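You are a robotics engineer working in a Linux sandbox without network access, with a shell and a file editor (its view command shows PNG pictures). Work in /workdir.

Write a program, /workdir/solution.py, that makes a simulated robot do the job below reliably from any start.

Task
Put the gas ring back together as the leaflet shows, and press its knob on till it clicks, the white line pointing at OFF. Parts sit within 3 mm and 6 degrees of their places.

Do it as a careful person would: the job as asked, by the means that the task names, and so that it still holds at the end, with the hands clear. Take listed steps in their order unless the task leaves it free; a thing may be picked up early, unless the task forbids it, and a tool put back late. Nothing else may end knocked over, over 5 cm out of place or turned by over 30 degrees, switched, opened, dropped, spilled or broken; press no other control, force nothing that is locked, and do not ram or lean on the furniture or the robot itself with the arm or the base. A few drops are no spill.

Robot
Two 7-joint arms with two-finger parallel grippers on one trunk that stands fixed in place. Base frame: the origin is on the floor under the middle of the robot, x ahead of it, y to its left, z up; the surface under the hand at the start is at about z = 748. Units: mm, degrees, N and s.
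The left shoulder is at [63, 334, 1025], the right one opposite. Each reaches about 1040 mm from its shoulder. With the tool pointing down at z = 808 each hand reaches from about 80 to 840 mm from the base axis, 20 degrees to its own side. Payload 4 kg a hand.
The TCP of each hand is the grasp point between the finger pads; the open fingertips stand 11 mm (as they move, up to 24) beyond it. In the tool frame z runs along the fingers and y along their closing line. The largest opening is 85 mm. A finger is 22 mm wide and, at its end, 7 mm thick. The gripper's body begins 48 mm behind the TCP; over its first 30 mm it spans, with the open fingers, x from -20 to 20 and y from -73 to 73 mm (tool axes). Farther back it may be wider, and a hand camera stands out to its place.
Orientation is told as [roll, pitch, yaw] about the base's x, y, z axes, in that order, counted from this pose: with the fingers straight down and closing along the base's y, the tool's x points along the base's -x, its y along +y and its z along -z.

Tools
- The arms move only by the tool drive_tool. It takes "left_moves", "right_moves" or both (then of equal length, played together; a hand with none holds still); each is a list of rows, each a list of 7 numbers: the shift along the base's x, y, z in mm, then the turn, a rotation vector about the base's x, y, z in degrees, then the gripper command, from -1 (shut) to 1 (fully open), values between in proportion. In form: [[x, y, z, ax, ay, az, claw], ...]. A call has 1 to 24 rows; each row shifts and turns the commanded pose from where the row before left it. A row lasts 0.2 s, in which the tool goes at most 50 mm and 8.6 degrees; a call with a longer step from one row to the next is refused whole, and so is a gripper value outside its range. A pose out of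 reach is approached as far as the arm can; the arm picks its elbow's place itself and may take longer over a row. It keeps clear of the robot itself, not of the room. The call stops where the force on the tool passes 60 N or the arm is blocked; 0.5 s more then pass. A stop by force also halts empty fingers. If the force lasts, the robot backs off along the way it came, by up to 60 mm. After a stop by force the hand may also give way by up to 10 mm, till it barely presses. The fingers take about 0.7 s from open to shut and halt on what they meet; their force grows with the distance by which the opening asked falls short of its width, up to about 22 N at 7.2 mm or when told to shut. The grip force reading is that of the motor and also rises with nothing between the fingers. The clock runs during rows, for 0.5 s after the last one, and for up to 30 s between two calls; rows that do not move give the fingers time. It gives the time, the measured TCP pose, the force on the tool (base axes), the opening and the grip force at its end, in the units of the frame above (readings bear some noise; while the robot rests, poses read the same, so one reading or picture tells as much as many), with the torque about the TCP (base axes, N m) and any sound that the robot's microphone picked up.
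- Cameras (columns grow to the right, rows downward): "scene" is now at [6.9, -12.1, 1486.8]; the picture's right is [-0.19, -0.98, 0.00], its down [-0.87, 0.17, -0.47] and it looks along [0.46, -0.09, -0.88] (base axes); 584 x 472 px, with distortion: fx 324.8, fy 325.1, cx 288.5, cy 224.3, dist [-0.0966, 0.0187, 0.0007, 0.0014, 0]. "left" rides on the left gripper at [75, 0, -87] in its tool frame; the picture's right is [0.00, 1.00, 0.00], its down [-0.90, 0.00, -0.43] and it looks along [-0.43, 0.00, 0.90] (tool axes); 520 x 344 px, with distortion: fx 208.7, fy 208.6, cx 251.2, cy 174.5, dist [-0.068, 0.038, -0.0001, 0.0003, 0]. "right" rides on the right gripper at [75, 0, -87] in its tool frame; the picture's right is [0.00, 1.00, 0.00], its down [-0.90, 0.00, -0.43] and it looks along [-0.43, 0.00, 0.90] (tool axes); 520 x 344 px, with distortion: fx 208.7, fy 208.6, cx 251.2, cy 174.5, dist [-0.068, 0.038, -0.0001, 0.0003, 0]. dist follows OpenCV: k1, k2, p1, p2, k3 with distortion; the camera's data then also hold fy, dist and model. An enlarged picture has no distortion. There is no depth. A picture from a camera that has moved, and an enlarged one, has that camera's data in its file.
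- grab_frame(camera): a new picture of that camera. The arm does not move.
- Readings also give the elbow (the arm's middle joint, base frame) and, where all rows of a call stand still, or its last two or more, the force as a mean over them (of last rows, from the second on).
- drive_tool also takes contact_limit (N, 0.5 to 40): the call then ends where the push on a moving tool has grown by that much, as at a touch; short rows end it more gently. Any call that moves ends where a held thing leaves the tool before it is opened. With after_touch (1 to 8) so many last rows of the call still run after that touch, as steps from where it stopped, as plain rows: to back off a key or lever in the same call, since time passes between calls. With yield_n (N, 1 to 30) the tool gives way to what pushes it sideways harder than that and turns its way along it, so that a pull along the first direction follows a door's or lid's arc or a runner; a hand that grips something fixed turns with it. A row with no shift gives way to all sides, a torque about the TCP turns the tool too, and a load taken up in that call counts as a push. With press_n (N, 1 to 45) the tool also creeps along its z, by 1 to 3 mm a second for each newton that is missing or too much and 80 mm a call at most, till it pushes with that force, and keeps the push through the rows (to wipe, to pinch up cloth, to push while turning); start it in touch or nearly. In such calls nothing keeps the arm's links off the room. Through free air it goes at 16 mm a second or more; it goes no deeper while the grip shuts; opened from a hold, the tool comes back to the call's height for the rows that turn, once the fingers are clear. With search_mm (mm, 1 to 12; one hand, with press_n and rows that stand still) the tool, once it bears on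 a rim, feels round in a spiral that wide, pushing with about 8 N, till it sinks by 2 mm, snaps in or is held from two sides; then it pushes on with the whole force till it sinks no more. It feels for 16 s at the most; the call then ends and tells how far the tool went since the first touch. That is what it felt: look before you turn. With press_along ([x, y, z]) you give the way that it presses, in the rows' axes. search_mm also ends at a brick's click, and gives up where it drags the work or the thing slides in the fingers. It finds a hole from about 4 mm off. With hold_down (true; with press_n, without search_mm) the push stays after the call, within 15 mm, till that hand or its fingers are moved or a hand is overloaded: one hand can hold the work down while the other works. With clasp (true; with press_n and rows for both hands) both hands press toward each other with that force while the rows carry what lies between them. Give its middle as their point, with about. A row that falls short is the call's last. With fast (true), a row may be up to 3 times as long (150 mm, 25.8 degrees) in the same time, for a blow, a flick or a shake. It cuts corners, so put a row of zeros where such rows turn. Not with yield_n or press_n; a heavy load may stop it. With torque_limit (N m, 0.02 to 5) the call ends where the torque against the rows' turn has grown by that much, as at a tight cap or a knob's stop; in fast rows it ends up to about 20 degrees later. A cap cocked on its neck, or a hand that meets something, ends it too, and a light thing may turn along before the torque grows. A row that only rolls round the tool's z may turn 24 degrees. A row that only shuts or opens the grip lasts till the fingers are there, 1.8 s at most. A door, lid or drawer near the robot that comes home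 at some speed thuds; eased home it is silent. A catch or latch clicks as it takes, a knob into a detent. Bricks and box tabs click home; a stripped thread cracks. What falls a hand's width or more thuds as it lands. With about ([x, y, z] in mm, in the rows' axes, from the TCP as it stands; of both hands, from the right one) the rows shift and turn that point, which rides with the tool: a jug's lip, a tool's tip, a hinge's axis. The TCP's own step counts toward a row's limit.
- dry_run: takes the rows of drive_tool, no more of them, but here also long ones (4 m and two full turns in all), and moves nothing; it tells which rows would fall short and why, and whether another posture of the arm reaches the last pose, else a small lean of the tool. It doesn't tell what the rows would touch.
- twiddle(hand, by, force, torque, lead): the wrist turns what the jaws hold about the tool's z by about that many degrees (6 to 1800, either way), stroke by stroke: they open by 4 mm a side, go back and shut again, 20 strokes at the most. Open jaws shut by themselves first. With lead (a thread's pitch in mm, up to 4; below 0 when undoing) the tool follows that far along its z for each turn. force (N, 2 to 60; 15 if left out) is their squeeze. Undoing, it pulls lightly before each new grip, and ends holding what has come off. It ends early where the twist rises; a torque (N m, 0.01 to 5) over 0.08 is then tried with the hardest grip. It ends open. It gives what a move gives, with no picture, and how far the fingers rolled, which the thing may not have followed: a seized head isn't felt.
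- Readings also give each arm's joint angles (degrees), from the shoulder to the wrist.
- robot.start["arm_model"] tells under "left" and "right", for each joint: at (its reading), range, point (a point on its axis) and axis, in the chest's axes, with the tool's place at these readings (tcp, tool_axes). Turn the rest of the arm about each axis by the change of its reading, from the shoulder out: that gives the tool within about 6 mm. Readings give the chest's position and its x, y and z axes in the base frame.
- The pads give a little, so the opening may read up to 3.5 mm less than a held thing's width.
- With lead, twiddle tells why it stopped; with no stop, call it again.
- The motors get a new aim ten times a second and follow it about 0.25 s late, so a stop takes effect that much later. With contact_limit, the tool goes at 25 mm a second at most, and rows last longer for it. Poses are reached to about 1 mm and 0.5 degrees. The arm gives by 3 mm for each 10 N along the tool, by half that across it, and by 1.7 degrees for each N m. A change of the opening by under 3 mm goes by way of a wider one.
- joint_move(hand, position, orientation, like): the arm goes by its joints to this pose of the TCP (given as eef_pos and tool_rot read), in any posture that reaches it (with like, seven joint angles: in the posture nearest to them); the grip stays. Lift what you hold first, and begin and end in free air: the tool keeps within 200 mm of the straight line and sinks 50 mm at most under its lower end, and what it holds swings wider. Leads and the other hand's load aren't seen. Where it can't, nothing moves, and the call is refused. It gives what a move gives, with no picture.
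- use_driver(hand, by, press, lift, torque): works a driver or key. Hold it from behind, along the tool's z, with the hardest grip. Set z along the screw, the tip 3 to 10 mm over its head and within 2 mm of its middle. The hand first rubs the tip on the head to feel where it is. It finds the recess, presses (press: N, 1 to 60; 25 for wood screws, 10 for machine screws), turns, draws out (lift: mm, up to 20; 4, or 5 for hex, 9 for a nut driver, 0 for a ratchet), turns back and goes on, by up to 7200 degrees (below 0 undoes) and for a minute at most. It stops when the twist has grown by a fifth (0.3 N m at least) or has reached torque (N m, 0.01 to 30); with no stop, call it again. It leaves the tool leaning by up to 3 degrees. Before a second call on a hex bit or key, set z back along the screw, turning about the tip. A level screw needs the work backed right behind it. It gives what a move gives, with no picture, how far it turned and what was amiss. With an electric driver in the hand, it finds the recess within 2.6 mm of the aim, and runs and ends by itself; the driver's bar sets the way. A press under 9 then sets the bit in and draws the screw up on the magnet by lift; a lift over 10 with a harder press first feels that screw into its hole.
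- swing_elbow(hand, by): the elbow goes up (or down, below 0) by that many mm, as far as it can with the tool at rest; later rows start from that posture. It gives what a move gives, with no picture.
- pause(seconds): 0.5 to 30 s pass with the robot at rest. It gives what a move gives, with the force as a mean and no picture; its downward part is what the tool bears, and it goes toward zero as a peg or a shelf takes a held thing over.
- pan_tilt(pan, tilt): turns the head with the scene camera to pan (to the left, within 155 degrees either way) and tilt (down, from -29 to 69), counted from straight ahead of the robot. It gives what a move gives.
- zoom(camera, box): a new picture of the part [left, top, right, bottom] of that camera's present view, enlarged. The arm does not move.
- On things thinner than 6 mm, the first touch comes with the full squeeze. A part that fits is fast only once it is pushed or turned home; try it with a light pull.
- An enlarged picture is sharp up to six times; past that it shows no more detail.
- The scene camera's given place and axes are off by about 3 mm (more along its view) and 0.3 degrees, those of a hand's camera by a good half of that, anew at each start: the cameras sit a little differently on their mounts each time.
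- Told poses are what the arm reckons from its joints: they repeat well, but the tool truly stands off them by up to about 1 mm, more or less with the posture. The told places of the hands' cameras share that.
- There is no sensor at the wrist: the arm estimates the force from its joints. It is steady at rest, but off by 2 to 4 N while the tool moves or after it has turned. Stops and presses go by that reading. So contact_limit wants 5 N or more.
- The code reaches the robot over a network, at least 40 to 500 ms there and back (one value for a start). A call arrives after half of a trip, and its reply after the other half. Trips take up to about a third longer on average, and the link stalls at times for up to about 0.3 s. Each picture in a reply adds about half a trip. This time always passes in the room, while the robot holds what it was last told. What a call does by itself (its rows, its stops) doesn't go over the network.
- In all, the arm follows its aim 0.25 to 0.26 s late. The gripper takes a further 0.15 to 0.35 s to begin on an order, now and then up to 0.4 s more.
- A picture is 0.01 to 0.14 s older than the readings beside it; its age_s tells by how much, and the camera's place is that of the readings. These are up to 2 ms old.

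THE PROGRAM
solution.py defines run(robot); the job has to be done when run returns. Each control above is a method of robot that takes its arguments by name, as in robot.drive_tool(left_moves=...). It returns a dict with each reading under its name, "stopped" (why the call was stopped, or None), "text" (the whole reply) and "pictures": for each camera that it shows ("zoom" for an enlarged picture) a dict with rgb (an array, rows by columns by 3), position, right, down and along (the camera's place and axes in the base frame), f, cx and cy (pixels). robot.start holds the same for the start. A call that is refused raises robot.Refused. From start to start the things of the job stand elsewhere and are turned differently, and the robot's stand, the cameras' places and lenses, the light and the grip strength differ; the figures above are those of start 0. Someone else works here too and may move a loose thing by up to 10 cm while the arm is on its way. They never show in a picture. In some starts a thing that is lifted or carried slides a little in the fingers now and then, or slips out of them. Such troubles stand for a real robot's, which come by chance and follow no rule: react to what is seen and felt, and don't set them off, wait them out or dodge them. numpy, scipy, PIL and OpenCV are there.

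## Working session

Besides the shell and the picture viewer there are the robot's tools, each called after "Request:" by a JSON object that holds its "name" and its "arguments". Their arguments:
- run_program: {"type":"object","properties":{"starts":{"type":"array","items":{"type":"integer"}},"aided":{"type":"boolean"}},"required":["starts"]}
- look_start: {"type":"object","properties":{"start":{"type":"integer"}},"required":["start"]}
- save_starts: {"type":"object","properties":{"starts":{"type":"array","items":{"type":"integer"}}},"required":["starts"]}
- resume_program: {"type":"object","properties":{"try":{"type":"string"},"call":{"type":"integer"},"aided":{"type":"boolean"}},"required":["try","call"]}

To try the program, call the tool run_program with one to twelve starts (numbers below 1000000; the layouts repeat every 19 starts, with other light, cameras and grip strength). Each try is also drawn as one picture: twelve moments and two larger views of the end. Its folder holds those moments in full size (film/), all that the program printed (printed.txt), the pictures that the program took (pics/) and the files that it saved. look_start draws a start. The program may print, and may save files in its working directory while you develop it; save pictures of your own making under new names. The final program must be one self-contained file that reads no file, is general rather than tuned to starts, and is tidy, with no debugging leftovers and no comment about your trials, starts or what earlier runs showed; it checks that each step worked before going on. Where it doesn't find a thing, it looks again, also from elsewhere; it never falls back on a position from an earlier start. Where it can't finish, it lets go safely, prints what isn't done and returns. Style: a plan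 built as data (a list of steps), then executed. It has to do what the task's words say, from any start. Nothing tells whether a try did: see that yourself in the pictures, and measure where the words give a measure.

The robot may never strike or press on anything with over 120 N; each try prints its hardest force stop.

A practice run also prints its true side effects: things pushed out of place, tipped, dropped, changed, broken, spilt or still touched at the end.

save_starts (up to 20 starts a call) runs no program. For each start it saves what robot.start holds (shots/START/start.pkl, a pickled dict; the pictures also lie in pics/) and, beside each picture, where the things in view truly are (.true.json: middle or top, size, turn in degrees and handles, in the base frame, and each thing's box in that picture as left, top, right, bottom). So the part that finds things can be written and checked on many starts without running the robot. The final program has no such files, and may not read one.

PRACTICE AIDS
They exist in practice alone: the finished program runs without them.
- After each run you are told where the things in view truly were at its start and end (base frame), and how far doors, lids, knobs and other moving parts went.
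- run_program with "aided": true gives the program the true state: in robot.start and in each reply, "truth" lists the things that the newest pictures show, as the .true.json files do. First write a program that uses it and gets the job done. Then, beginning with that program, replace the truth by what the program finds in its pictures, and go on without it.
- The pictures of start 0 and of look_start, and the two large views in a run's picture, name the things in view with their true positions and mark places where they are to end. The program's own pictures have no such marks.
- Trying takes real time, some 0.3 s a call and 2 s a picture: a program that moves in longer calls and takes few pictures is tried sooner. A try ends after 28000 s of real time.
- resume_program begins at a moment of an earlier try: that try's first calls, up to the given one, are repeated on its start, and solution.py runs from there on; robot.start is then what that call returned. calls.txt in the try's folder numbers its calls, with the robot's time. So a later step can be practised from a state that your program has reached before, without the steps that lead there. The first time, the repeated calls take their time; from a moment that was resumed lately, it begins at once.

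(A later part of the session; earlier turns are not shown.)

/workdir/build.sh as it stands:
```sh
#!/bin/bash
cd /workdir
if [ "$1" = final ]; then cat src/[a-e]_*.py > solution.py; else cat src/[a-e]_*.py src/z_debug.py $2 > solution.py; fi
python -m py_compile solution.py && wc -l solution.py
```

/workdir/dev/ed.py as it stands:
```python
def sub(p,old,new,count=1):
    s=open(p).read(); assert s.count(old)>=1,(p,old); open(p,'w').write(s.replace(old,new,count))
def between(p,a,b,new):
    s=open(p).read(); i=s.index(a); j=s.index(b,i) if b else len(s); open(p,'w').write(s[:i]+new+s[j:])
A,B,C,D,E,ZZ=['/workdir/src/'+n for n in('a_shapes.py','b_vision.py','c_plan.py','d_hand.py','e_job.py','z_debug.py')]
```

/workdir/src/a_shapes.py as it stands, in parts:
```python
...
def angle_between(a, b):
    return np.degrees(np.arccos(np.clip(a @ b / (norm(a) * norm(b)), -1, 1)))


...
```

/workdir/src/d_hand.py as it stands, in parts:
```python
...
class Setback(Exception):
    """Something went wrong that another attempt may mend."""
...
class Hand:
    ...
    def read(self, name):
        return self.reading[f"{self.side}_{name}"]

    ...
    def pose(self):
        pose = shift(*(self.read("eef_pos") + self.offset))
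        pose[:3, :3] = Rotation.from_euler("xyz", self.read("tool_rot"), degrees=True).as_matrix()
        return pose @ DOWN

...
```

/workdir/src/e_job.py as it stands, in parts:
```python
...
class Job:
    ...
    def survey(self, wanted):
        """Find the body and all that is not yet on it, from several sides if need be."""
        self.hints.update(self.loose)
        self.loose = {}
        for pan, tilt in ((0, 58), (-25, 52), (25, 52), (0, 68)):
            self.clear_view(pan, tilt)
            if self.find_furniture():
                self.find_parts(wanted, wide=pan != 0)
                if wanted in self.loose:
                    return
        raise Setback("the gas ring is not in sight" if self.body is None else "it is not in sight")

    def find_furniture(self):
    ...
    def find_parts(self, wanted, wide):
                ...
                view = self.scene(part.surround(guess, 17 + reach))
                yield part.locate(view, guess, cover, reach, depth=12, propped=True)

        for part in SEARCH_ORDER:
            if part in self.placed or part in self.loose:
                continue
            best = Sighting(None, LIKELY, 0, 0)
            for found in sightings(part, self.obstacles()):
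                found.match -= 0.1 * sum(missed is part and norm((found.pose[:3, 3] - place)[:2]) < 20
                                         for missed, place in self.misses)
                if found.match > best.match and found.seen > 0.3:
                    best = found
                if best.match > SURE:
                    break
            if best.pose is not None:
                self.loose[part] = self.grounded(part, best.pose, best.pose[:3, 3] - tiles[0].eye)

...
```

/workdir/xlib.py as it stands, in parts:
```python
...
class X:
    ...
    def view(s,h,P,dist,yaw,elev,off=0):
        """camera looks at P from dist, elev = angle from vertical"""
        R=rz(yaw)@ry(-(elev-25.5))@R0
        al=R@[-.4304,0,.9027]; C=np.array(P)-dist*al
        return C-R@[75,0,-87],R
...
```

```bash
cd /workdir && python - <<'E'
exec(open('/workdir/dev/ed.py').read())
sub(E,'''                found.match -= 0.1 * sum(missed is part and norm((found.pose[:3, 3] - place)[:2]) < 20
                                         for missed, place in self.misses)
                if found.match > best.match and found.seen > 0.3:
                    best = found
''','''                found.match -= 0.15 * sum(missed is part and norm((found.pose[:3, 3] - place)[:2]) < 30
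                                          for missed, place in self.misses)
                plausible = found.seen > 0.3 and angle_between(found.pose[:3, 2], Z) < 44
                if plausible and found.match > best.match:
                    best = found
''')
sub(E,'''                    return
        raise Setback("the gas ring is not in sight"''','''                    return
        self.misses.clear()
        raise Setback("the gas ring is not in sight"''')
E
sed -n 1,135p src/a_shapes.py; sed -n '/^def case_shape/,$p' src/a_shapes.py
```

```text
"""Put the gas ring together as its leaflet shows and press the knob on.

Every thing has a small model made of edges and solids. The edges are fitted to enlarged
pictures to measure a pose; the solids tell what is hidden and what a hand would hit.
PLAN lists the leaflet's steps. Each step finds its part, grips it, measures how it lies in
the fingers, lowers it onto its seat and looks whether it sits there.
Units are mm, degrees and N; poses are 4 x 4 matrices in the robot's base frame.
"""
from contextlib import suppress
from dataclasses import dataclass, replace
from functools import lru_cache
from itertools import chain, product

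import cv2
import numpy as np
from numpy.linalg import inv, norm
from scipy.spatial.transform import Rotation

TABLE_Z = 748.0
X, Y, Z = np.eye(3)


# ---------------------------------------------------------------------------------- poses

def shift(x=0.0, y=0.0, z=0.0):
    pose = np.eye(4)
    pose[:3, 3] = x, y, z
    return pose


def turn(vector):
    """The rotation by a rotation vector in degrees."""
    pose = np.eye(4)
    pose[:3, :3] = cv2.Rodrigues(np.radians(np.asarray(vector, float)))[0]
    return pose


def apply(pose, points):
    return np.asarray(points) @ pose[:3, :3].T + pose[:3, 3]


def nudged(pose, step=(0, 0, 0), spin=(0, 0, 0)):
    """The pose shifted along, and turned in place about, the base's axes."""
    result = turn(spin) @ pose
    result[:3, 3] = pose[:3, 3] + step
    return result


def difference(goal, pose):
    """The shift and the rotation vector that take pose to goal."""
    spin = Rotation.from_matrix(goal[:3, :3] @ pose[:3, :3].T).as_rotvec(degrees=True)
    return goal[:3, 3] - pose[:3, 3], spin


def angle_between(a, b):
    return np.degrees(np.arccos(np.clip(a @ b / (norm(a) * norm(b)), -1, 1)))


def turn_between(a, b):
    """The shortest rotation vector that takes direction a to direction b."""
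    axis = np.cross(a, b)
    return axis / (norm(axis) + 1e-12) * angle_between(a, b)


def heading(pose):
    """The turn about the vertical that is left when the tilt is taken out."""
    return np.degrees(np.arctan2(pose[1, 0] - pose[0, 1], pose[0, 0] + pose[1, 1]))


def wrapped(angle, period=360.0):
    return (angle + period / 2) % period - period / 2


def compass(count):
    """Level unit vectors, evenly spread."""
    angle = np.arange(count) * 2 * np.pi / count
    return np.c_[np.cos(angle), np.sin(angle), np.zeros(count)]


def lattice(*axes):
    return np.stack(np.meshgrid(*axes, indexing="ij"), -1).reshape(-1, len(axes))


def centred(reach, step):
    count = int(round(reach / step))
    return np.arange(-count, count + 1) * float(step)


# --------------------------------------------------------------------------------- shapes

class Shape:
    """Edges to look for in pictures, and solids (tubes and blocks) that fill space."""

    def __init__(self, *members):
        """Members are (shape, pose) pairs that make up this shape."""
        self.edges = np.empty((0, 11))           # point, tangent, outward, rounding, weight
        self.tubes = np.empty((0, 4))            # inner radius, outer radius, half height, bevel
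        self.blocks = np.empty((0, 4))           # three half sizes, bevel
        self.into_tubes = np.empty((0, 4, 4))
        self.into_blocks = np.empty((0, 4, 4))
        for shape, pose in members:
            edges = shape.edges.copy()
            edges[:, :9] = (edges[:, :9].reshape(-1, 3) @ pose[:3, :3].T).reshape(-1, 9)
            edges[:, :3] += pose[:3, 3]
            self.edges = np.vstack([self.edges, edges])
            self.tubes = np.vstack([self.tubes, shape.tubes])
            self.blocks = np.vstack([self.blocks, shape.blocks])
            self.into_tubes = np.vstack([self.into_tubes, shape.into_tubes @ inv(pose)])
            self.into_blocks = np.vstack([self.into_blocks, shape.into_blocks @ inv(pose)])

    def _add_edge(self, points, tangents, outward, rounding, weight):
        rows = np.empty((len(points), 11))
        rows[:, :3], rows[:, 3:6], rows[:, 6:9] = points, tangents, outward
        rows[:, 9], rows[:, 10] = rounding, weight
        self.edges = np.vstack([self.edges, rows])

    def circles(self, profile, at=(0, 0), count=48, weight=1.0):
        """Level circles through the (radius, height) corners of a turned profile."""
        ring = compass(count)
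        for radius, height in profile:
            self._add_edge(ring * radius + [*at, height], np.cross(Z, ring), 0, 0, weight)

    def line(self, start, end, count, rounding=0.0, outward=(0, 0, 0), weight=1.0):
        """A straight edge; with rounding, the axis of a rod or of a rounded corner."""
        start, along = np.asarray(start, float), np.subtract(end, start)
        points = start + (np.arange(count)[:, None] + 0.5) / count * along
        outward = np.divide(outward, max(norm(outward), 1e-9))
        self._add_edge(points, along / norm(along), outward, rounding, weight)

    def polygon(self, corners, count, weight=1.0):
        for start, end in zip(corners, np.roll(corners, -1, axis=0)):
            self.line(start, end, count, weight=weight)

    def tube(self, inner, outer, low, high, at=(0, 0), bevel=0.5):
        self.tubes = np.vstack([self.tubes, [inner or -outer, outer, (high - low) / 2, bevel]])
def case_shape(socket=98.1, socket_outer=11.0, socket_inner=6.3, socket_height=4.0,
               shaft_height=14.0, washer_height=1.5):
    """The origin is on the top under the burner; x runs from the knob's shaft to the burner."""
    rubber = Shape()
    rubber.circles([(socket_outer, 0), (socket_outer, socket_height - 0.6), (socket_inner, 0),
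                    (socket_inner, socket_height - 0.3)], (socket, 0), 20)
    rubber.tube(socket_inner, socket_outer, 0, socket_height, (socket, 0))
    shape = fourfold(rubber, 45)
    shape.rounded_block((-180, -125, -BODY_HEIGHT), (110, 125, 0), 6, (24, 20, 2), 0.5)
    shape.circles([(9, 0), (9, washer_height)], SHAFT, 24)
    shape.tube(0, 9, -1, washer_height, SHAFT, 0.2)
    shape.circles([(3, shaft_height - 1), (2, shaft_height)], SHAFT, 12)
    shape.line((*SHAFT, 2), (*SHAFT, shaft_height - 1), 8, 3.0)
    shape.tube(0, 3, 0, shaft_height, SHAFT, 0.55)
    shape.polygon([(-124, 0, 0), (-117.7, 3.2, 0), (-117.7, -3.2, 0)], 4)
    shape.block((110, -85, -48), (127, -45, -20))
    return shape


def body_shape(plate=43.6, plate_top=41.6, plate_height=7.0, jet=12.0, jet_top=10.6,
               jet_height=22.0, nozzle=7.9, igniter_at=36.4, igniter=3.4):
    """The case with the burner's plate, jet and igniter."""
    shape = case_shape()
    shape.circles([(plate, 0)], weight=0.5)
    shape.circles([(plate, plate_height - 2), (plate_top, plate_height)])
    shape.tube(0, plate, -1, plate_height, bevel=1.1)
    shape.circles([(jet, plate_height), (jet, jet_height - 1.4), (jet_top, jet_height),
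                   (nozzle, jet_height)], count=24)
    shape.line((0, 0, plate_height), (0, 0, jet_height - 1.4), 4, jet)
    shape.tube(0, jet, 0, jet_height, bevel=0.8)
    shape.line((0, -igniter_at, 9), (0, -igniter_at, 32), 8, igniter)
    shape.tube(0, igniter, 0, 35, (0, -igniter_at))
    return shape


def dish_shape(rim=78.0, rim_inner=75.7, height=13.4, wall_foot=75.4, wall_low=4.4, foot=78.0,
               foot_height=1.5, hole=44.6, hole_height=2.5):
    shape = Shape()
    shape.circles([(rim, height - 0.3), (rim_inner, height), (wall_foot, wall_low),
                   (foot, foot_height)], count=72)
    shape.circles([(hole, hole_height)], count=72, weight=2.0)
    shape.tube(75.7, 78, 2, height, bevel=0.45)
    shape.tube(hole, 76, 0, 2.5, bevel=0.4)
    return shape


def head_shape(radius=28.0, shoulder=16.0, spigot=17.2, height=22.0, bore=12.6, chamfer=0.8,
               lug_at=36.4, lug=8.5, lug_height=8.0, lug_bore=4.45):
    """x points at the lug that goes over the igniter."""
    shape = Shape()
    shape.circles([(radius, chamfer), (radius, shoulder - chamfer), (radius - chamfer, shoulder),
                   (spigot, shoulder), (spigot, height - chamfer), (spigot - chamfer, height),
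                   (bore + chamfer, height), (bore, height - chamfer)])
    shape.circles([(bore, chamfer)], count=24)
    shape.line((0, 0, 1), (0, 0, shoulder - 1), 5, radius)
    shape.tube(bore, radius, 0, shoulder)
    shape.tube(bore, spigot, 0, height)
    shape.circles([(lug, chamfer), (lug, lug_height - chamfer), (lug - chamfer, lug_height),
                   (lug_bore + chamfer, lug_height), (lug_bore, lug_height - chamfer)],
                  (lug_at, 0), 20)
    shape.line((lug_at, 0, 1), (lug_at, 0, lug_height - 1), 3, lug)
    shape.tube(lug_bore, lug, 0, lug_height, (lug_at, 0))
    return shape


def crown_shape(radius=29.1, flange=5.0, shoulder=12.0, spigot=21.8, height=17.0, bore=18.0,
                chamfer=0.8):
    shape = Shape()
    shape.circles([(radius, chamfer), (spigot, height - chamfer), (spigot - chamfer, height),
                   (bore + chamfer, height), (bore, height - chamfer), (bore, chamfer)])
    shape.circles([(radius, flange - chamfer), (radius - chamfer, flange), (spigot, shoulder),
                   (bore, flange - chamfer), (bore, shoulder + chamfer)], weight=0.4)
    shape.circles([(radius - 0.4, shoulder)], weight=0.2)
    shape.tube(bore, radius, 0, shoulder, bevel=0.6)
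    shape.tube(bore, spigot, 0, height, bevel=0.45)
    return shape


def cap_shape(radius=28.5, foot=28.4, side=9.0):
    shape = Shape()
    shape.circles([(foot, 0.4), (radius, side)], count=90)
    shape.line((0, 0, 1), (0, 0, side - 1), 4, radius)
    shape.tube(0, radius, 0, side, bevel=0.3)
    shape.tube(0, 20, 5, 11, bevel=0.8)
    return shape


def support_shape(outer=101.8, inner=94.3, ring_low=17.4, ring_high=26.6, half=3.1, tip=34.1,
                  step=49.7, under=47.0, ledge=54.0, top=62.0, leg=92.5, leg_outer=102.7,
                  foot_at=98.1, foot=5.4):
    """x runs along one of the four arms."""
    arm = Shape()
    corners = [(leg_outer, ring_high + 2), (leg_outer, top), (step, top), (step, ledge),
               (tip, ledge), (tip, under), (leg, under), (leg, ring_high + 2)]
    for (x0, z0), (x1, z1), count in zip(corners, corners[1:], (8, 12, 3, 4, 3, 12, 6)):
        for y in (-half, half):
            arm.line((x0, y, z0), (x1, y, z1), count)
    for x, z in corners[1:6]:
        arm.line((x, -half, z), (x, half, z), 2)
    arm.block((tip, -half, under), (leg_outer, half, ledge))
    arm.block((step, -half, under), (leg_outer, half, top))
    arm.block((leg, -half, ring_low), (leg_outer, half, top))
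    arm.line((foot_at, 0, 1), (foot_at, 0, ring_low), 6, foot)
    arm.circles([(foot - 0.2, 0.5)], (foot_at, 0), 12)
    arm.tube(0, foot, 0, ring_low, (foot_at, 0))
    shape = fourfold(arm)
    shape.circles([(r, z) for r in (inner, outer) for z in (ring_low, ring_high)], count=90)
    shape.tube(inner, outer, ring_low, ring_high)
    return shape


def trivet_shape(outer=48.0, inner=42.3, height=12.0, chamfer=0.8, half=2.4, spoke_low=1.0):
    """x runs along one of the four spokes."""
    spoke = Shape()
    for y in (-half, half):
        spoke.line((4, y, height), (inner - 1, y, height), 12)
        spoke.line((4, y, spoke_low), (inner - 1, y, spoke_low), 12, weight=0.6)
    spoke.block((0, -half, spoke_low), (inner + 1, half, height))
    shape = fourfold(spoke)
    shape.circles([(outer, height - chamfer), (outer - chamfer, height),
                   (inner + chamfer / 2, height - chamfer / 2)], count=64)
    shape.circles([(outer, chamfer), (inner, chamfer)], count=64, weight=0.6)
    shape.tube(inner, outer, 0, height, bevel=0.45)
    return shape


def knob_shape(foot=17.0, neck=15.5, shoulder=14.0, length=14.9, half=5.4, height=28.2,
               rounding=3.0, mark_from=1.9, mark_to=12.6, mark_half=1.4):
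    """x runs along the white line, toward the end that it points at."""
    shape = Shape()
    shape.circles([(foot, 0.1), (neck, shoulder)], count=60)
    for share in (0.2, 0.4, 0.6, 0.8):
        shape.line((0, 0, share * shoulder - 1), (0, 0, share * shoulder + 1), 1,
                   foot + share * (neck - foot))
    shape.tube(0, neck, 0, shoulder, bevel=0.2)
    shape.tube(0, (foot + neck) / 2, 0, shoulder / 2, bevel=0.1)
    shape.rounded_block((-length, -half, shoulder - 2), (length, half, height), rounding, (14, 4, 7))
    for y in (-mark_half, mark_half):
        shape.line((mark_from, y, height), (mark_to, y, height), 8, weight=2.0)
    for x in (mark_from, mark_to):
        shape.line((x, -mark_half, height), (x, mark_half, height), 3, weight=2.0)
    return shape


def board_shape():
    """The origin is in the middle of its top; y runs along its length."""
    shape, (x, y) = Shape(), BOARD_HALF - 1
    shape.polygon([(-x, -y, 0), (x, -y, 0), (x, y, 0), (-x, y, 0)], 40)
    return shape


def leaflet_shape(lean=28.0, height=300.0):
    """The origin is in the middle of its lower edge; it leans back toward x."""
    sheet = Shape()
    sheet.polygon([(0, -210, 0), (0, 210, 0), (0, 210, height), (0, -210, height)], 30)
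    sheet.block((0, -210, 0), (4, 210, height))
    shape = Shape((sheet, turn(Y * lean)))
    shape.block((100, -210, 0), (195, 210, 180), bevel=40)
    return shape


FULL_OPENING = 85.2


def fingertip(opening):
    """How far the fingertips stand beyond the TCP at this opening."""
    return 11.0 + 57.0 * (np.sqrt(1 - (opening / 114 - 0.08) ** 2) - 0.745)


def pad_shape(gap=42.6, rubber=1.55, thick=6.6, half=11.0, tip=11.1, length=37.5, rounding=4.9):
    """The outlines of the fully open finger pads, in the tool frame."""
    pad = Shape()
    arc = [(np.sin(a), np.cos(a)) for a in np.radians([0, 30, 60, 90])]
    side = [(half - rounding + rounding * s, tip - rounding + rounding * c) for s, c in arc]
    side.append((half, tip - length))
    path = side[::-1] + [(-x, z) for x, z in side[:1]]
    for (x0, z0), (x1, z1), count in zip(path[1:], path[2:], (2, 2, 2, 10)):
        pad.line((x0, 0, z0), (x1, 0, z1), count)
    for (x0, z0), (x1, z1), count in zip(side, side[1:], (2, 2, 2, 20)):
        pad.line((-x0, 0, z0), (-x1, 0, z1), count)
    shape = Shape((pad, shift(y=gap)), (pad, shift(y=-gap)))
    for sign in (-1, 1):
        for depth in (rubber, thick):
            y = sign * (gap + depth)
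            shape.line((half, y, tip - length), (half, y, tip - rounding), 16)
        shape.line((half, sign * (gap + rubber), tip - length), (half, y, tip - length), 6)
        shape.line((half - rounding, sign * gap, tip - rounding),
                   (half - rounding, y, tip - rounding), 10, rounding, X + Z)
    return shape


@lru_cache(None)
def gripper_shape(opening):
    """What the gripper hides from its own camera, in the tool frame."""
    shape, inner, tip = Shape(), opening / 2, fingertip(opening)
    for sign in (-1, 1):
        shape.block((-11, sign * inner, tip - 38), (11, sign * (inner + 7.6), tip), bevel=0.8)
        shape.block((-8, sign * (inner + 1), tip - 45), (8, sign * (inner + 14), tip - 6))
        shape.block((-14, sign * (inner + 2), -70), (14, sign * (inner + 24), tip - 40))
        shape.block((-20, sign * (0.7 * inner + 2), -90), (20, sign * (inner + 36), tip - 60))
    shape.block((-20, -40, -100), (20, 40, -56))
    return shape


@lru_cache(None)
def gripper_points(opening):
    """Points on the gripper, its camera and the wrist, in the tool frame."""
    inner, tip = opening / 2, fingertip(opening)
    across = (-11, -5.5, 0, 5.5, 11)
    finger = [lattice((-7, 0, 7), (inner, inner + 4, inner + 7.5), [tip]),
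              lattice(across, (inner, inner + 7.5), tip - np.array([4, 9, 15, 22, 30])),
              lattice((-8, 0, 8), [inner + 14], tip - np.array([7, 13, 20, 28, 36])),
              lattice((-14, 0, 14), [inner + 24], [tip - 40])]
    for share in np.linspace(0, 1, 6):
        outer = (1 - share) * (inner + 34) + share * (65 + opening / 11)
        finger.append(lattice((-14, 0, 14), [outer], [(1 - share) * (tip - 45) - share * 88]))
    finger = np.vstack(finger)
    return np.vstack([finger, finger * (1, -1, 1),
                      lattice((-20, 0, 20), centred(30, 15), [-48]),
                      lattice((45, 60, 72, 84, 96), (-15, 0, 15), (-83, -105)),
                      lattice((-48, -35), (-17, 0, 17), [-80]),
                      lattice((60, 82), centred(45, 22.5), (-130, -155)),
                      *[compass(12) * 48 + (0, 0, z) for z in (-95, -140, -190, -240)]])
```

```bash
cd /workdir && cat src/d_hand.py
```

```text
# ------------------------------------------------------------------------------------ arms

UPPER_ARM, FOREARM, WRIST_TO_TCP = 420.0, 314.0, 309.5
MOUNT = shift(75, 0, -87) @ turn(Y * -25.5) @ turn(Z * 90)
REST_HEIGHT, CRUISE_HEIGHT = 1050.0, 945.0
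ELBOW_UP = [-38, 13, 0, 90, 0, 77, 0]            # joint angles at rest, far from their ends


class Setback(Exception):
    """Something went wrong that another attempt may mend."""


def at_height(pose, height):
    return nudged(pose, Z * (height - pose[2, 3]))


def backed(tool, way):
    return tool @ shift(z=-way)


def attitude(tool):
    """The tool's turn about the vertical, and its tilt away from straight down."""
    yaw = heading(tool @ DOWN)
    return yaw, difference(tool, turn(Z * yaw) @ DOWN)[1]


class Hand:
    """One arm with its gripper and camera."""

    def __init__(self, robot, side):
        self.robot, self.side, self.sign = robot, side, 1 if side == "left" else -1
        self.reading, self.lens = robot.start, robot.start["pictures"][side]
        self.shoulder = np.add(robot.start["chest position"], (63, 334 * self.sign, 0))
        self.mount, self.opening, self.resting = MOUNT, FULL_OPENING, False
        self.offset = np.zeros(3)                # from the told TCP to the one the camera implies
        self.offset = difference(camera_pose(self.lens) @ inv(MOUNT), self.pose)[0]
        self.aim = self.pose                     # the commanded pose, from which rows count
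        self.clicked = False

    def read(self, name):
        return self.reading[f"{self.side}_{name}"]

    @property
    def pose(self):
        pose = shift(*(self.read("eef_pos") + self.offset))
        pose[:3, :3] = Rotation.from_euler("xyz", self.read("tool_rot"), degrees=True).as_matrix()
        return pose @ DOWN

    def wrist(self, tool):
        return apply(tool, -WRIST_TO_TCP * Z) - self.shoulder

    def bearing(self, tool):
        x, y, _ = self.wrist(tool)
        return np.degrees(np.arctan2(y, x))

    def twist(self, tool):
        """About how far the last joint is turned from the middle of its range."""
        return wrapped(heading(tool @ DOWN) - self.bearing(tool) - 180)

    def strain(self, tool):
        """How near to its limits the arm comes at this pose, with the elbow up."""
        wrist = self.wrist(tool)
        span = norm(wrist)
        if not 240 < span < 728:
            return np.inf
        way = wrist / span
        up = (Z - way * way[2]) / norm(way[:2])
        along = (UPPER_ARM ** 2 - FOREARM ** 2 + span ** 2) / (2 * span)
        forearm = wrist - along * way - np.sqrt(UPPER_ARM ** 2 - along ** 2) * up
        level_bend = np.degrees(np.arcsin(way @ (forearm / FOREARM - tool[:3, 2]) / 2)) * 2
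        excess = np.array([(330 - span) / 35, (span - 660) / 25, (10 - level_bend) / 10,
                           (angle_between(forearm, tool[:3, 2]) - 95) / 10,
                           (260 - norm((wrist + self.shoulder)[:2])) / 35])
        return (np.maximum(excess, 0) ** 2).sum() + (self.twist(tool) / 125) ** 6 + span / 600

    def path(self, goals, stride, spin):
        """Evenly spaced poses from here through the goals, turning the way the wrist allows."""
        poses = [self.aim]
        joint = -self.sign * self.read("joint angles")[6]
        twist = joint + wrapped(self.twist(poses[0]) - joint)
        for goal in goals:
            start = poses[-1]
            (yaw, tilt), (goal_yaw, goal_tilt) = attitude(start), attitude(goal)
            swing, carried = wrapped(goal_yaw - yaw), self.bearing(goal) - self.bearing(start)
            if abs(swing) + abs(carried) > 25:
                swing = self.twist(goal) - twist + carried
            twist += swing - carried
            count = int(max(norm(goal[:3, 3] - start[:3, 3]) / stride,
                            np.hypot(swing, norm(goal_tilt - tilt)) / spin)) + 1
            for share in np.arange(1, count + 1) / count:
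                poses.append(shift(*(start + share * (goal - start))[:3, 3])
                             @ turn(tilt + share * (goal_tilt - tilt))
                             @ turn(Z * (yaw + share * swing)) @ DOWN)
        return poses

    def rows(self, poses):
        claw = float(min(self.opening / 42.5 - 1, 1))
        return [[*map(float, np.concatenate(difference(after, before))), claw]
                for before, after in zip(poses, poses[1:])]

    def drive(self, poses, **options):
        """Go along the poses; return why the arm stopped, or None."""
        rows, self.resting = self.rows(poses), False
        for first in range(0, len(rows), 24):
            moves = {f"{self.side}_moves": rows[first:first + 24]}
            self.reading = self.robot.drive_tool(**moves, **options)
            self.clicked |= any(sound in str(self.reading.get("heard")) for sound in ("snap", "click"))
            if self.reading["stopped"]:
                self.aim = self.pose
                if "left the tool" in self.reading["stopped"]:
                    self.reading = self.robot.pause(seconds=1)
                    raise Setback("it slipped out of the fingers")
                return self.reading["stopped"]
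            self.aim = poses[min(first + 24, len(rows))]
        return None

    def reaches(self, goals):
        rows = self.rows(self.path(goals, 1000, 70))
        return "fall short" not in self.robot.dry_run(**{f"{self.side}_moves": rows})["text"]

    def move(self, *goals, stride=40.0):
        """Go through free air and settle at the last goal."""
        for legs, tolerance in ((goals, 3.0), (goals[-1:], 8.0)):
            poses = self.path(legs, stride, 7.5)
            stopped = self.drive(poses + poses[-1:] * (len(poses) > 4))
            step, spin = difference(self.pose, goals[-1])
            miss = max(norm(step), 2 * norm(spin))
            if miss < tolerance and not stopped:
                self.aim = nudged(self.aim, 0.2 * step, 0.2 * spin)
                return
            self.aim = self.pose
            if stopped or miss > 30:
                break
        raise Setback(f"the {self.side} hand did not get there: {stopped or 'out of reach'}")

    def feel(self, goal, stride, force):
        """Go slowly toward the goal; return the way that is left if a touch stopped it."""
        start = self.aim
        way = difference(goal, start)[0]
        stopped = self.drive(self.path([goal], stride, 2), contact_limit=force)
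        if not stopped:
            return 0.0
        left = np.clip(difference(goal, self.pose)[0] @ way / (way @ way + 1e-9), 0, 1)
        if "on the row's line" in stopped:
            self.aim[:3, 3] = goal[:3, 3] - left * way
        return left * norm(way)

    def ease(self):
        """Stop pressing down, without lifting."""
        sunk = self.pose[2, 3] - self.aim[2, 3]
        if sunk > 1:
            self.drive([self.aim, nudged(self.aim, Z * (sunk - 0.5))])

    def open_to(self, opening):
        self.opening = opening
        self.drive([self.aim] * 2)

    def withdraw(self, opening):
        """Open the fingers and draw them back from what they were round."""
        self.ease()
        self.open_to(opening)
        self.move(backed(self.aim, 12), stride=4)
        self.move(backed(self.aim, 35), stride=12)

    @property
    def holding(self):
        return self.opening == 0 and self.read("grip_width") > 1.5

    def rest(self):
        """Go out to the hand's own side, clear of the work and of the head camera's view."""
        if self.resting:
            return
        place, yaw = [380, 580 * self.sign, REST_HEIGHT], -142 * self.sign
        goals = [at_height(self.pose, max(self.pose[2, 3], CRUISE_HEIGHT + 40)),
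                 shift(*place) @ turn(Z * yaw) @ DOWN]
        direct = self.reaches(goals)
        self.move(*goals if direct else goals[:1])
        if not direct or abs(self.read("joint angles")[2]) > 45:
            with suppress(self.robot.Refused):
                self.reading = self.robot.joint_move(hand=self.side, position=place,
                                                     orientation=[0, 0, yaw], like=ELBOW_UP)
                self.aim = self.pose
            self.move(goals[1])
        self.resting = True

    def look(self, points):
        """An enlarged picture of these points."""
        picture = enlarge(self.robot, self.side, self.lens, self.pose @ self.mount, points)
        tool = camera_pose(picture) @ inv(MOUNT)
        self.offset = self.offset + 0.5 * difference(tool, self.pose)[0]
        fingers = Shape((gripper_shape(round(self.read("grip_width"))), tool))
        view = View(picture["rgb"], tool @ self.mount, picture["f"], (picture["cx"], picture["cy"]),
                    fingers)
        return view, tool

    def calibrate(self):
        """Learn from the open finger pads where the camera really sits."""
        pads = pad_shape()
        view, tool = self.look(apply(self.pose, pads.edges[:, :3] * (1.3, 1.15, 1.3)))
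        view.screen = Shape()
        found = fit(pads, tool, view, None, 2.0, (3, 3, 3, 0.1, 0.1, 0.1))
        if found.match > 0.55:
            self.mount = inv(found.pose) @ view.camera
        return found.match > 0.55
```

```bash
cd /workdir && python - <<'E'
exec(open('/workdir/dev/ed.py').read())
sub(D,'''            self.mount = inv(found.pose) @ view.camera
        return found.match > 0.55
''','''            self.mount = inv(found.pose) @ view.camera
''')
E
./build.sh && df -h /workdir | tail -1
```

```text
1646 solution.py
/dev/vda        252G   20G   62G  25% /
```

Request:
{"name": "run_program", "arguments": {"starts": [61,67,68,69,70,71,72,73,74,75,76,77]}}

```text
start 61: the program ran to its end; ended at 385 s after 278 calls; force stops 0; side effects: none; picture: runs/027_start61/film.png
truly, at the start (base frame, mm): gas ring body middle [518.0, -41.0, 807.0], turned 87.0 degrees; drip dish middle [621.0, -387.0, 767.0], turned 76.0 degrees; burner head middle [426.0, -374.0, 771.0], turned 101.0 degrees; flame crown middle [406.0, -479.0, 756.0], turned -105.0 degrees; burner cap middle [434.0, 174.0, 766.0], turned 83.0 degrees; pan support middle [614.0, 297.0, 785.0], turned -99.0 degrees; coffee pot trivet middle [444.0, -263.0, 766.0], turned -91.0 degrees; gas knob middle [434.0, 317.0, 774.0], turned -70.0 degrees; beech pastry board middle [542.0, -57.0, 754.0], turned -91.0 degrees
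truly, at the end (base frame, mm): gas ring body middle [518.0, -41.0, 807.0], turned 87.0 degrees; drip dish middle [491.0, -39.0, 828.0], turned 117.0 degrees; burner head middle [491.0, -31.0, 840.0], turned 87.0 degrees; flame crown middle [491.0, -39.0, 853.0], turned 27.0 degrees; burner cap middle [491.0, -40.0, 862.0], turned 65.0 degrees; pan support middle [491.0, -40.0, 852.0], turned -93.0 degrees; coffee pot trivet middle [491.0, -39.0, 881.0], turned -93.0 degrees; gas knob middle [638.0, -48.0, 837.0], turned 87.0 degrees
burner head: it slipped out of the fingers
The gas ring is put together.

start 67: the program ran to its end; ended at 274 s after 241 calls; force stops 0; side effects: none; picture: runs/027_start67/film.png
truly, at the start (base frame, mm): gas ring body middle [503.0, 6.0, 807.0], turned -91.0 degrees; drip dish middle [573.0, -230.0, 767.0], turned -91.0 degrees; burner head middle [524.0, -380.0, 771.0], turned -62.0 degrees; flame crown middle [341.0, -396.0, 763.0], turned -4.0 degrees; burner cap middle [402.0, 243.0, 766.0], turned 25.0 degrees; pan support middle [557.0, 265.0, 791.0], turned -91.0 degrees; coffee pot trivet middle [381.0, -210.0, 766.0], turned -174.0 degrees; gas knob middle [354.0, 375.0, 774.0], turned 41.0 degrees; beech pastry board middle [501.0, 6.0, 754.0], turned -91.0 degrees
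truly, at the end (base frame, mm): gas ring body middle [503.0, 6.0, 807.0], turned -91.0 degrees; drip dish middle [530.0, 6.0, 828.0], turned -62.0 degrees; burner head middle [530.0, -3.0, 840.0], turned -91.0 degrees; burner cap middle [531.0, 5.0, 862.0], turned -6.0 degrees; pan support middle [530.0, 6.0, 852.0], turned -91.0 degrees; coffee pot trivet middle [530.0, 6.0, 881.0], turned 180.0 degrees; gas knob middle [383.0, 7.0, 837.0], turned -91.0 degrees
The gas ring is put together.

start 68: the program ran to its end; ended at 360 s after 237 calls; force stops 0; side effects: none; picture: runs/027_start68/film.png
truly, at the start (base frame, mm): gas ring body middle [498.0, 3.0, 807.0], turned -92.0 degrees; drip dish middle [564.0, -234.0, 767.0], turned -92.0 degrees; burner head middle [329.0, -410.0, 759.0], turned -27.0 degrees; flame crown middle [402.0, -304.0, 768.0], turned -155.0 degrees; burner cap middle [360.0, 298.0, 765.0], turned -6.0 degrees; pan support middle [555.0, 262.0, 791.0], turned -92.0 degrees; coffee pot trivet middle [372.0, -186.0, 766.0], turned -10.0 degrees; gas knob middle [373.0, 381.0, 774.0], turned -122.0 degrees; beech pastry board middle [496.0, 3.0, 754.0], turned -92.0 degrees
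truly, at the end (base frame, mm): gas ring body middle [498.0, 3.0, 807.0], turned -92.0 degrees; drip dish middle [525.0, 2.0, 828.0], turned -65.0 degrees; burner head middle [525.0, -6.0, 840.0], turned -91.0 degrees; flame crown middle [525.0, 2.0, 853.0], turned -67.0 degrees; burner cap middle [525.0, 2.0, 862.0], turned -54.0 degrees; pan support middle [525.0, 2.0, 852.0], turned -92.0 degrees; coffee pot trivet middle [525.0, 2.0, 881.0], turned -1.0 degrees; gas knob middle [378.0, 7.0, 837.0], turned -92.0 degrees
The gas ring is put together.

start 69: the program ran to its end; ended at 392 s after 302 calls; force stops 0; side effects: none; picture: runs/027_start69/film.png
truly, at the start (base frame, mm): gas ring body middle [383.0, 72.0, 807.0], turned -90.0 degrees; drip dish middle [496.0, -257.0, 767.0], turned 12.0 degrees; burner head middle [323.0, -345.0, 759.0], turned 131.0 degrees; flame crown middle [225.0, -312.0, 766.0], turned -75.0 degrees; burner cap middle [247.0, 245.0, 766.0], turned 87.0 degrees; pan support middle [444.0, 360.0, 791.0], turned -92.0 degrees; coffee pot trivet middle [239.0, -142.0, 766.0], turned -51.0 degrees; gas knob middle [255.0, 410.0, 774.0], turned 123.0 degrees; gas ring leaflet middle [681.0, 144.0, 881.0], turned -91.0 degrees; beech pastry board middle [381.0, 72.0, 754.0], turned -90.0 degrees
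truly, at the end (base frame, mm): gas ring body middle [383.0, 72.0, 807.0], turned -90.0 degrees; drip dish middle [411.0, 72.0, 828.0], turned 42.0 degrees; burner head middle [411.0, 63.0, 840.0], turned -90.0 degrees; flame crown middle [411.0, 71.0, 853.0], turned -31.0 degrees; burner cap middle [410.0, 72.0, 862.0], turned 55.0 degrees; pan support middle [410.0, 71.0, 852.0], turned -90.0 degrees; coffee pot trivet middle [410.0, 72.0, 881.0], turned -91.0 degrees; gas knob middle [263.0, 72.0, 837.0], turned -90.0 degrees
burner cap: it slipped out of the fingers
The gas ring is put together.

start 70: the program ran to its end; ended at 327 s after 236 calls; force stops 0; side effects: none; picture: runs/027_start70/film.png
truly, at the start (base frame, mm): gas ring body middle [509.0, 131.0, 807.0], turned -94.0 degrees; drip dish middle [615.0, -95.0, 767.0], turned -90.0 degrees; burner head middle [519.0, -288.0, 759.0], turned -78.0 degrees; flame crown middle [426.0, -198.0, 768.0], turned 86.0 degrees; burner cap middle [397.0, 358.0, 765.0], turned 102.0 degrees; pan support middle [590.0, 446.0, 791.0], turned 107.0 degrees; coffee pot trivet middle [445.0, -68.0, 766.0], turned -90.0 degrees; gas knob middle [374.0, 456.0, 774.0], turned -160.0 degrees; beech pastry board middle [540.0, 140.0, 754.0], turned -90.0 degrees
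truly, at the end (base frame, mm): gas ring body middle [509.0, 131.0, 807.0], turned -94.0 degrees; drip dish middle [536.0, 129.0, 828.0], turned -64.0 degrees; burner head middle [535.0, 122.0, 840.0], turned -94.0 degrees; flame crown middle [535.0, 130.0, 853.0], turned 82.0 degrees; burner cap middle [536.0, 131.0, 862.0], turned 53.0 degrees; pan support middle [536.0, 130.0, 852.0], turned 86.0 degrees; coffee pot trivet middle [536.0, 130.0, 881.0], turned -3.0 degrees; gas knob middle [389.0, 139.0, 837.0], turned -94.0 degrees
The gas ring is put together.

start 71: the program ran to its end; ended at 424 s after 281 calls; force stops 0; side effects: none; picture: runs/027_start71/film.png
truly, at the start (base frame, mm): gas ring body middle [438.0, 7.0, 807.0], turned -89.0 degrees; drip dish middle [513.0, -228.0, 767.0], turned -89.0 degrees; burner head middle [406.0, -396.0, 766.0], turned 89.0 degrees; flame crown middle [286.0, -385.0, 765.0], turned 78.0 degrees; burner cap middle [440.0, 179.0, 766.0], turned 85.0 degrees; pan support middle [493.0, 353.0, 785.0], turned 103.0 degrees; coffee pot trivet middle [343.0, -202.0, 766.0], turned -89.0 degrees; gas knob middle [320.0, 269.0, 774.0], turned -102.0 degrees; beech pastry board middle [436.0, 7.0, 754.0], turned -89.0 degrees; gas ring leaflet middle [772.0, -5.0, 881.0], turned -81.0 degrees
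truly, at the end (base frame, mm): gas ring body middle [438.0, 7.0, 807.0], turned -89.0 degrees; drip dish middle [465.0, 6.0, 828.0], turned -63.0 degrees; burner head middle [464.0, -1.0, 840.0], turned -89.0 degrees; flame crown middle [465.0, 7.0, 853.0], turned -161.0 degrees; burner cap middle [464.0, 7.0, 862.0], turned 115.0 degrees; pan support middle [464.0, 7.0, 852.0], turned 91.0 degrees; coffee pot trivet middle [465.0, 7.0, 881.0], turned 0.0 degrees; gas knob middle [318.0, 5.0, 837.0], turned -90.0 degrees
drip dish: it slipped out of the fingers
The gas ring is put together.

start 72: the program ran to its end; ended at 386 s after 315 calls; force stops 0; side effects: none; picture: runs/027_start72/film.png
truly, at the start (base frame, mm): gas ring body middle [447.0, -98.0, 807.0], turned -91.0 degrees; drip dish middle [516.0, -334.0, 767.0], turned -91.0 degrees; burner head middle [437.0, -494.0, 767.0], turned 91.0 degrees; flame crown middle [282.0, -474.0, 766.0], turned 161.0 degrees; burner cap middle [325.0, 301.0, 761.0], turned -57.0 degrees; pan support middle [501.0, 161.0, 791.0], turned -91.0 degrees; coffee pot trivet middle [336.0, -366.0, 766.0], turned 101.0 degrees; gas knob middle [265.0, 193.0, 768.0], turned -159.0 degrees; gas ring leaflet middle [757.0, -99.0, 881.0], turned -90.0 degrees; beech pastry board middle [445.0, -98.0, 754.0], turned -91.0 degrees
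truly, at the end (base frame, mm): gas ring body middle [447.0, -98.0, 807.0], turned -91.0 degrees; drip dish middle [474.0, -98.0, 828.0], turned -63.0 degrees; burner head middle [473.0, -106.0, 840.0], turned -91.0 degrees; flame crown middle [474.0, -98.0, 853.0], turned 26.0 degrees; burner cap middle [474.0, -99.0, 862.0], turned -163.0 degrees; pan support middle [473.0, -99.0, 852.0], turned 179.0 degrees; coffee pot trivet middle [474.0, -99.0, 881.0], turned -1.0 degrees; gas knob middle [327.0, -96.0, 837.0], turned -90.0 degrees; linen box middle [525.0, 852.0, 770.0], turned -90.0 degrees
drip dish: it slipped out of the fingers
trivet: it slipped out of the fingers
The gas ring is put together.

start 73: the program ran to its end; ended at 336 s after 230 calls; force stops 0; side effects: none; picture: runs/027_start73/film.png
truly, at the start (base frame, mm): gas ring body middle [548.0, 11.0, 807.0], turned -92.0 degrees; drip dish middle [619.0, -243.0, 767.0], turned -148.0 degrees; burner head middle [534.0, -407.0, 759.0], turned -66.0 degrees; flame crown middle [439.0, -374.0, 766.0], turned -119.0 degrees; burner cap middle [415.0, 203.0, 766.0], turned -172.0 degrees; pan support middle [577.0, 378.0, 785.0], turned 106.0 degrees; coffee pot trivet middle [414.0, -216.0, 766.0], turned -129.0 degrees; gas knob middle [409.0, 389.0, 774.0], turned -34.0 degrees; beech pastry board middle [546.0, 11.0, 754.0], turned -92.0 degrees
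truly, at the end (base frame, mm): gas ring body middle [548.0, 11.0, 807.0], turned -92.0 degrees; drip dish middle [575.0, 10.0, 828.0], turned -137.0 degrees; burner head middle [575.0, 2.0, 840.0], turned -92.0 degrees; flame crown middle [576.0, 10.0, 853.0], turned 15.0 degrees; burner cap middle [576.0, 11.0, 862.0], turned -173.0 degrees; pan support middle [575.0, 11.0, 852.0], turned 88.0 degrees; coffee pot trivet middle [575.0, 10.0, 881.0], turned -92.0 degrees; gas knob middle [428.0, 15.0, 837.0], turned -92.0 degrees
The gas ring is put together.

start 74: the program ran to its end; ended at 285 s after 247 calls; force stops 0; side effects: none; picture: runs/027_start74/film.png
truly, at the start (base frame, mm): gas ring body middle [554.0, 66.0, 807.0], turned -89.0 degrees; drip dish middle [631.0, -168.0, 767.0], turned -89.0 degrees; burner head middle [585.0, -319.0, 770.0], turned 108.0 degrees; flame crown middle [505.0, -346.0, 756.0], turned -4.0 degrees; burner cap middle [421.0, 269.0, 766.0], turned 104.0 degrees; pan support middle [601.0, 326.0, 791.0], turned -89.0 degrees; coffee pot trivet middle [462.0, -209.0, 766.0], turned 114.0 degrees; gas knob middle [382.0, 350.0, 774.0], turned -81.0 degrees; beech pastry board middle [552.0, 66.0, 754.0], turned -89.0 degrees
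truly, at the end (base frame, mm): gas ring body middle [554.0, 66.0, 807.0], turned -89.0 degrees; drip dish middle [581.0, 67.0, 828.0], turned -73.0 degrees; burner head middle [582.0, 57.0, 840.0], turned -89.0 degrees; flame crown middle [582.0, 67.0, 853.0], turned 117.0 degrees; burner cap middle [581.0, 67.0, 862.0], turned 90.0 degrees; pan support middle [581.0, 66.0, 852.0], turned -89.0 degrees; coffee pot trivet middle [582.0, 67.0, 881.0], turned 91.0 degrees; gas knob middle [434.0, 64.0, 837.0], turned -89.0 degrees
The gas ring is put together.

start 75: the program ran to its end; ended at 264 s after 225 calls; force stops 0; side effects: none; picture: runs/027_start75/film.png
truly, at the start (base frame, mm): gas ring body middle [540.0, 92.0, 807.0], turned -89.0 degrees; drip dish middle [617.0, -142.0, 767.0], turned -89.0 degrees; burner head middle [523.0, -302.0, 768.0], turned -110.0 degrees; flame crown middle [374.0, -280.0, 766.0], turned -88.0 degrees; burner cap middle [392.0, 277.0, 766.0], turned 127.0 degrees; pan support middle [575.0, 354.0, 791.0], turned -171.0 degrees; coffee pot trivet middle [461.0, -105.0, 766.0], turned 86.0 degrees; gas knob middle [387.0, 363.0, 774.0], turned -21.0 degrees; beech pastry board middle [538.0, 92.0, 754.0], turned -89.0 degrees
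truly, at the end (base frame, mm): gas ring body middle [540.0, 92.0, 807.0], turned -89.0 degrees; drip dish middle [567.0, 93.0, 828.0], turned -60.0 degrees; burner head middle [567.0, 85.0, 840.0], turned -89.0 degrees; flame crown middle [567.0, 93.0, 853.0], turned -44.0 degrees; burner cap middle [567.0, 92.0, 862.0], turned 113.0 degrees; pan support middle [567.0, 93.0, 852.0], turned -179.0 degrees; coffee pot trivet middle [568.0, 93.0, 881.0], turned 91.0 degrees; gas knob middle [420.0, 90.0, 837.0], turned -89.0 degrees
The gas ring is put together.

start 76: the program ran to its end; ended at 300 s after 263 calls; force stops 0; side effects: none; picture: runs/027_start76/film.png
truly, at the start (base frame, mm): gas ring body middle [399.0, -119.0, 807.0], turned -88.0 degrees; drip dish middle [535.0, -428.0, 767.0], turned -176.0 degrees; burner head middle [385.0, -508.0, 768.0], turned -19.0 degrees; flame crown middle [238.0, -493.0, 766.0], turned -134.0 degrees; burner cap middle [224.0, 102.0, 765.0], turned -104.0 degrees; pan support middle [408.0, 231.0, 791.0], turned -30.0 degrees; coffee pot trivet middle [308.0, -330.0, 766.0], turned -88.0 degrees; gas knob middle [228.0, 189.0, 774.0], turned -139.0 degrees; beech pastry board middle [397.0, -119.0, 754.0], turned -88.0 degrees; gas ring leaflet middle [707.0, -104.0, 881.0], turned -93.0 degrees
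truly, at the end (base frame, mm): gas ring body middle [399.0, -119.0, 807.0], turned -88.0 degrees; drip dish middle [426.0, -118.0, 828.0], turned -131.0 degrees; burner head middle [426.0, -127.0, 840.0], turned -89.0 degrees; flame crown middle [426.0, -118.0, 853.0], turned -178.0 degrees; burner cap middle [425.0, -118.0, 862.0], turned -87.0 degrees; pan support middle [426.0, -118.0, 852.0], turned -88.0 degrees; coffee pot trivet middle [425.0, -119.0, 881.0], turned 1.0 degrees; gas knob middle [279.0, -123.0, 837.0], turned -88.0 degrees; linen box middle [475.0, 852.0, 770.0], turned -90.0 degrees
knob: it is not where it was
The gas ring is put together.

start 77: the program ran to its end; ended at 279 s after 232 calls; force stops 0; side effects: none; picture: runs/027_start77/film.png
truly, at the start (base frame, mm): gas ring body middle [501.0, -101.0, 807.0], turned -91.0 degrees; drip dish middle [570.0, -337.0, 767.0], turned -91.0 degrees; burner head middle [495.0, -473.0, 771.0], turned -85.0 degrees; flame crown middle [342.0, -425.0, 768.0], turned 45.0 degrees; burner cap middle [392.0, 81.0, 765.0], turned 65.0 degrees; pan support middle [555.0, 158.0, 791.0], turned -91.0 degrees; coffee pot trivet middle [401.0, -308.0, 766.0], turned -91.0 degrees; gas knob middle [377.0, 184.0, 774.0], turned 45.0 degrees; beech pastry board middle [499.0, -101.0, 754.0], turned -91.0 degrees; gas ring leaflet middle [806.0, -10.0, 881.0], turned -88.0 degrees
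truly, at the end (base frame, mm): gas ring body middle [501.0, -101.0, 807.0], turned -91.0 degrees; drip dish middle [529.0, -102.0, 828.0], turned -63.0 degrees; burner head middle [527.0, -110.0, 840.0], turned -91.0 degrees; flame crown middle [528.0, -102.0, 853.0], turned 58.0 degrees; burner cap middle [528.0, -102.0, 862.0], turned 34.0 degrees; pan support middle [528.0, -102.0, 852.0], turned -91.0 degrees; coffee pot trivet middle [528.0, -102.0, 881.0], turned -1.0 degrees; gas knob middle [381.0, -100.0, 837.0], turned -91.0 degrees; linen box middle [575.0, 852.0, 770.0], turned -90.0 degrees
The gas ring is put together.
```

```bash
cd /workdir && ls runs/027_start61 runs/027_start61/film && grep -c . runs/027_start61/calls.txt && for s in 61 67 68 69 70 71 72 73 74 75 76 77; do echo -n "$s: "; grep -o "'heard': [^}]*" runs/027_start$s/log.txt | sort | uniq -c | tr '\n' ';' | cut -c1-300; echo; done
```

```text
runs/027_start61:
calls.txt
dbg
film
film.png
log.txt
pics
printed.txt
solution.py

runs/027_start61/film:
00_0s.png
01_26s.png
02_45s.png
03_68s.png
04_97s.png
05_110s.png
06_147s.png
07_185s.png
08_233s.png
09_291s.png
10_341s.png
11_385s.png
278
61:       1 'heard': 'snap';

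67:       1 'heard': 'snap';

68:       1 'heard': 'snap';

69:       1 'heard': 'snap';

70:       1 'heard': 'snap';

71:       1 'heard': 'snap';

72:       1 'heard': 'snap';

73:       1 'heard': 'snap';

74:       1 'heard': 'snap';

75:       1 'heard': 'snap';

76:       1 'heard': 'snap';

77:       1 'heard': 'snap';
```

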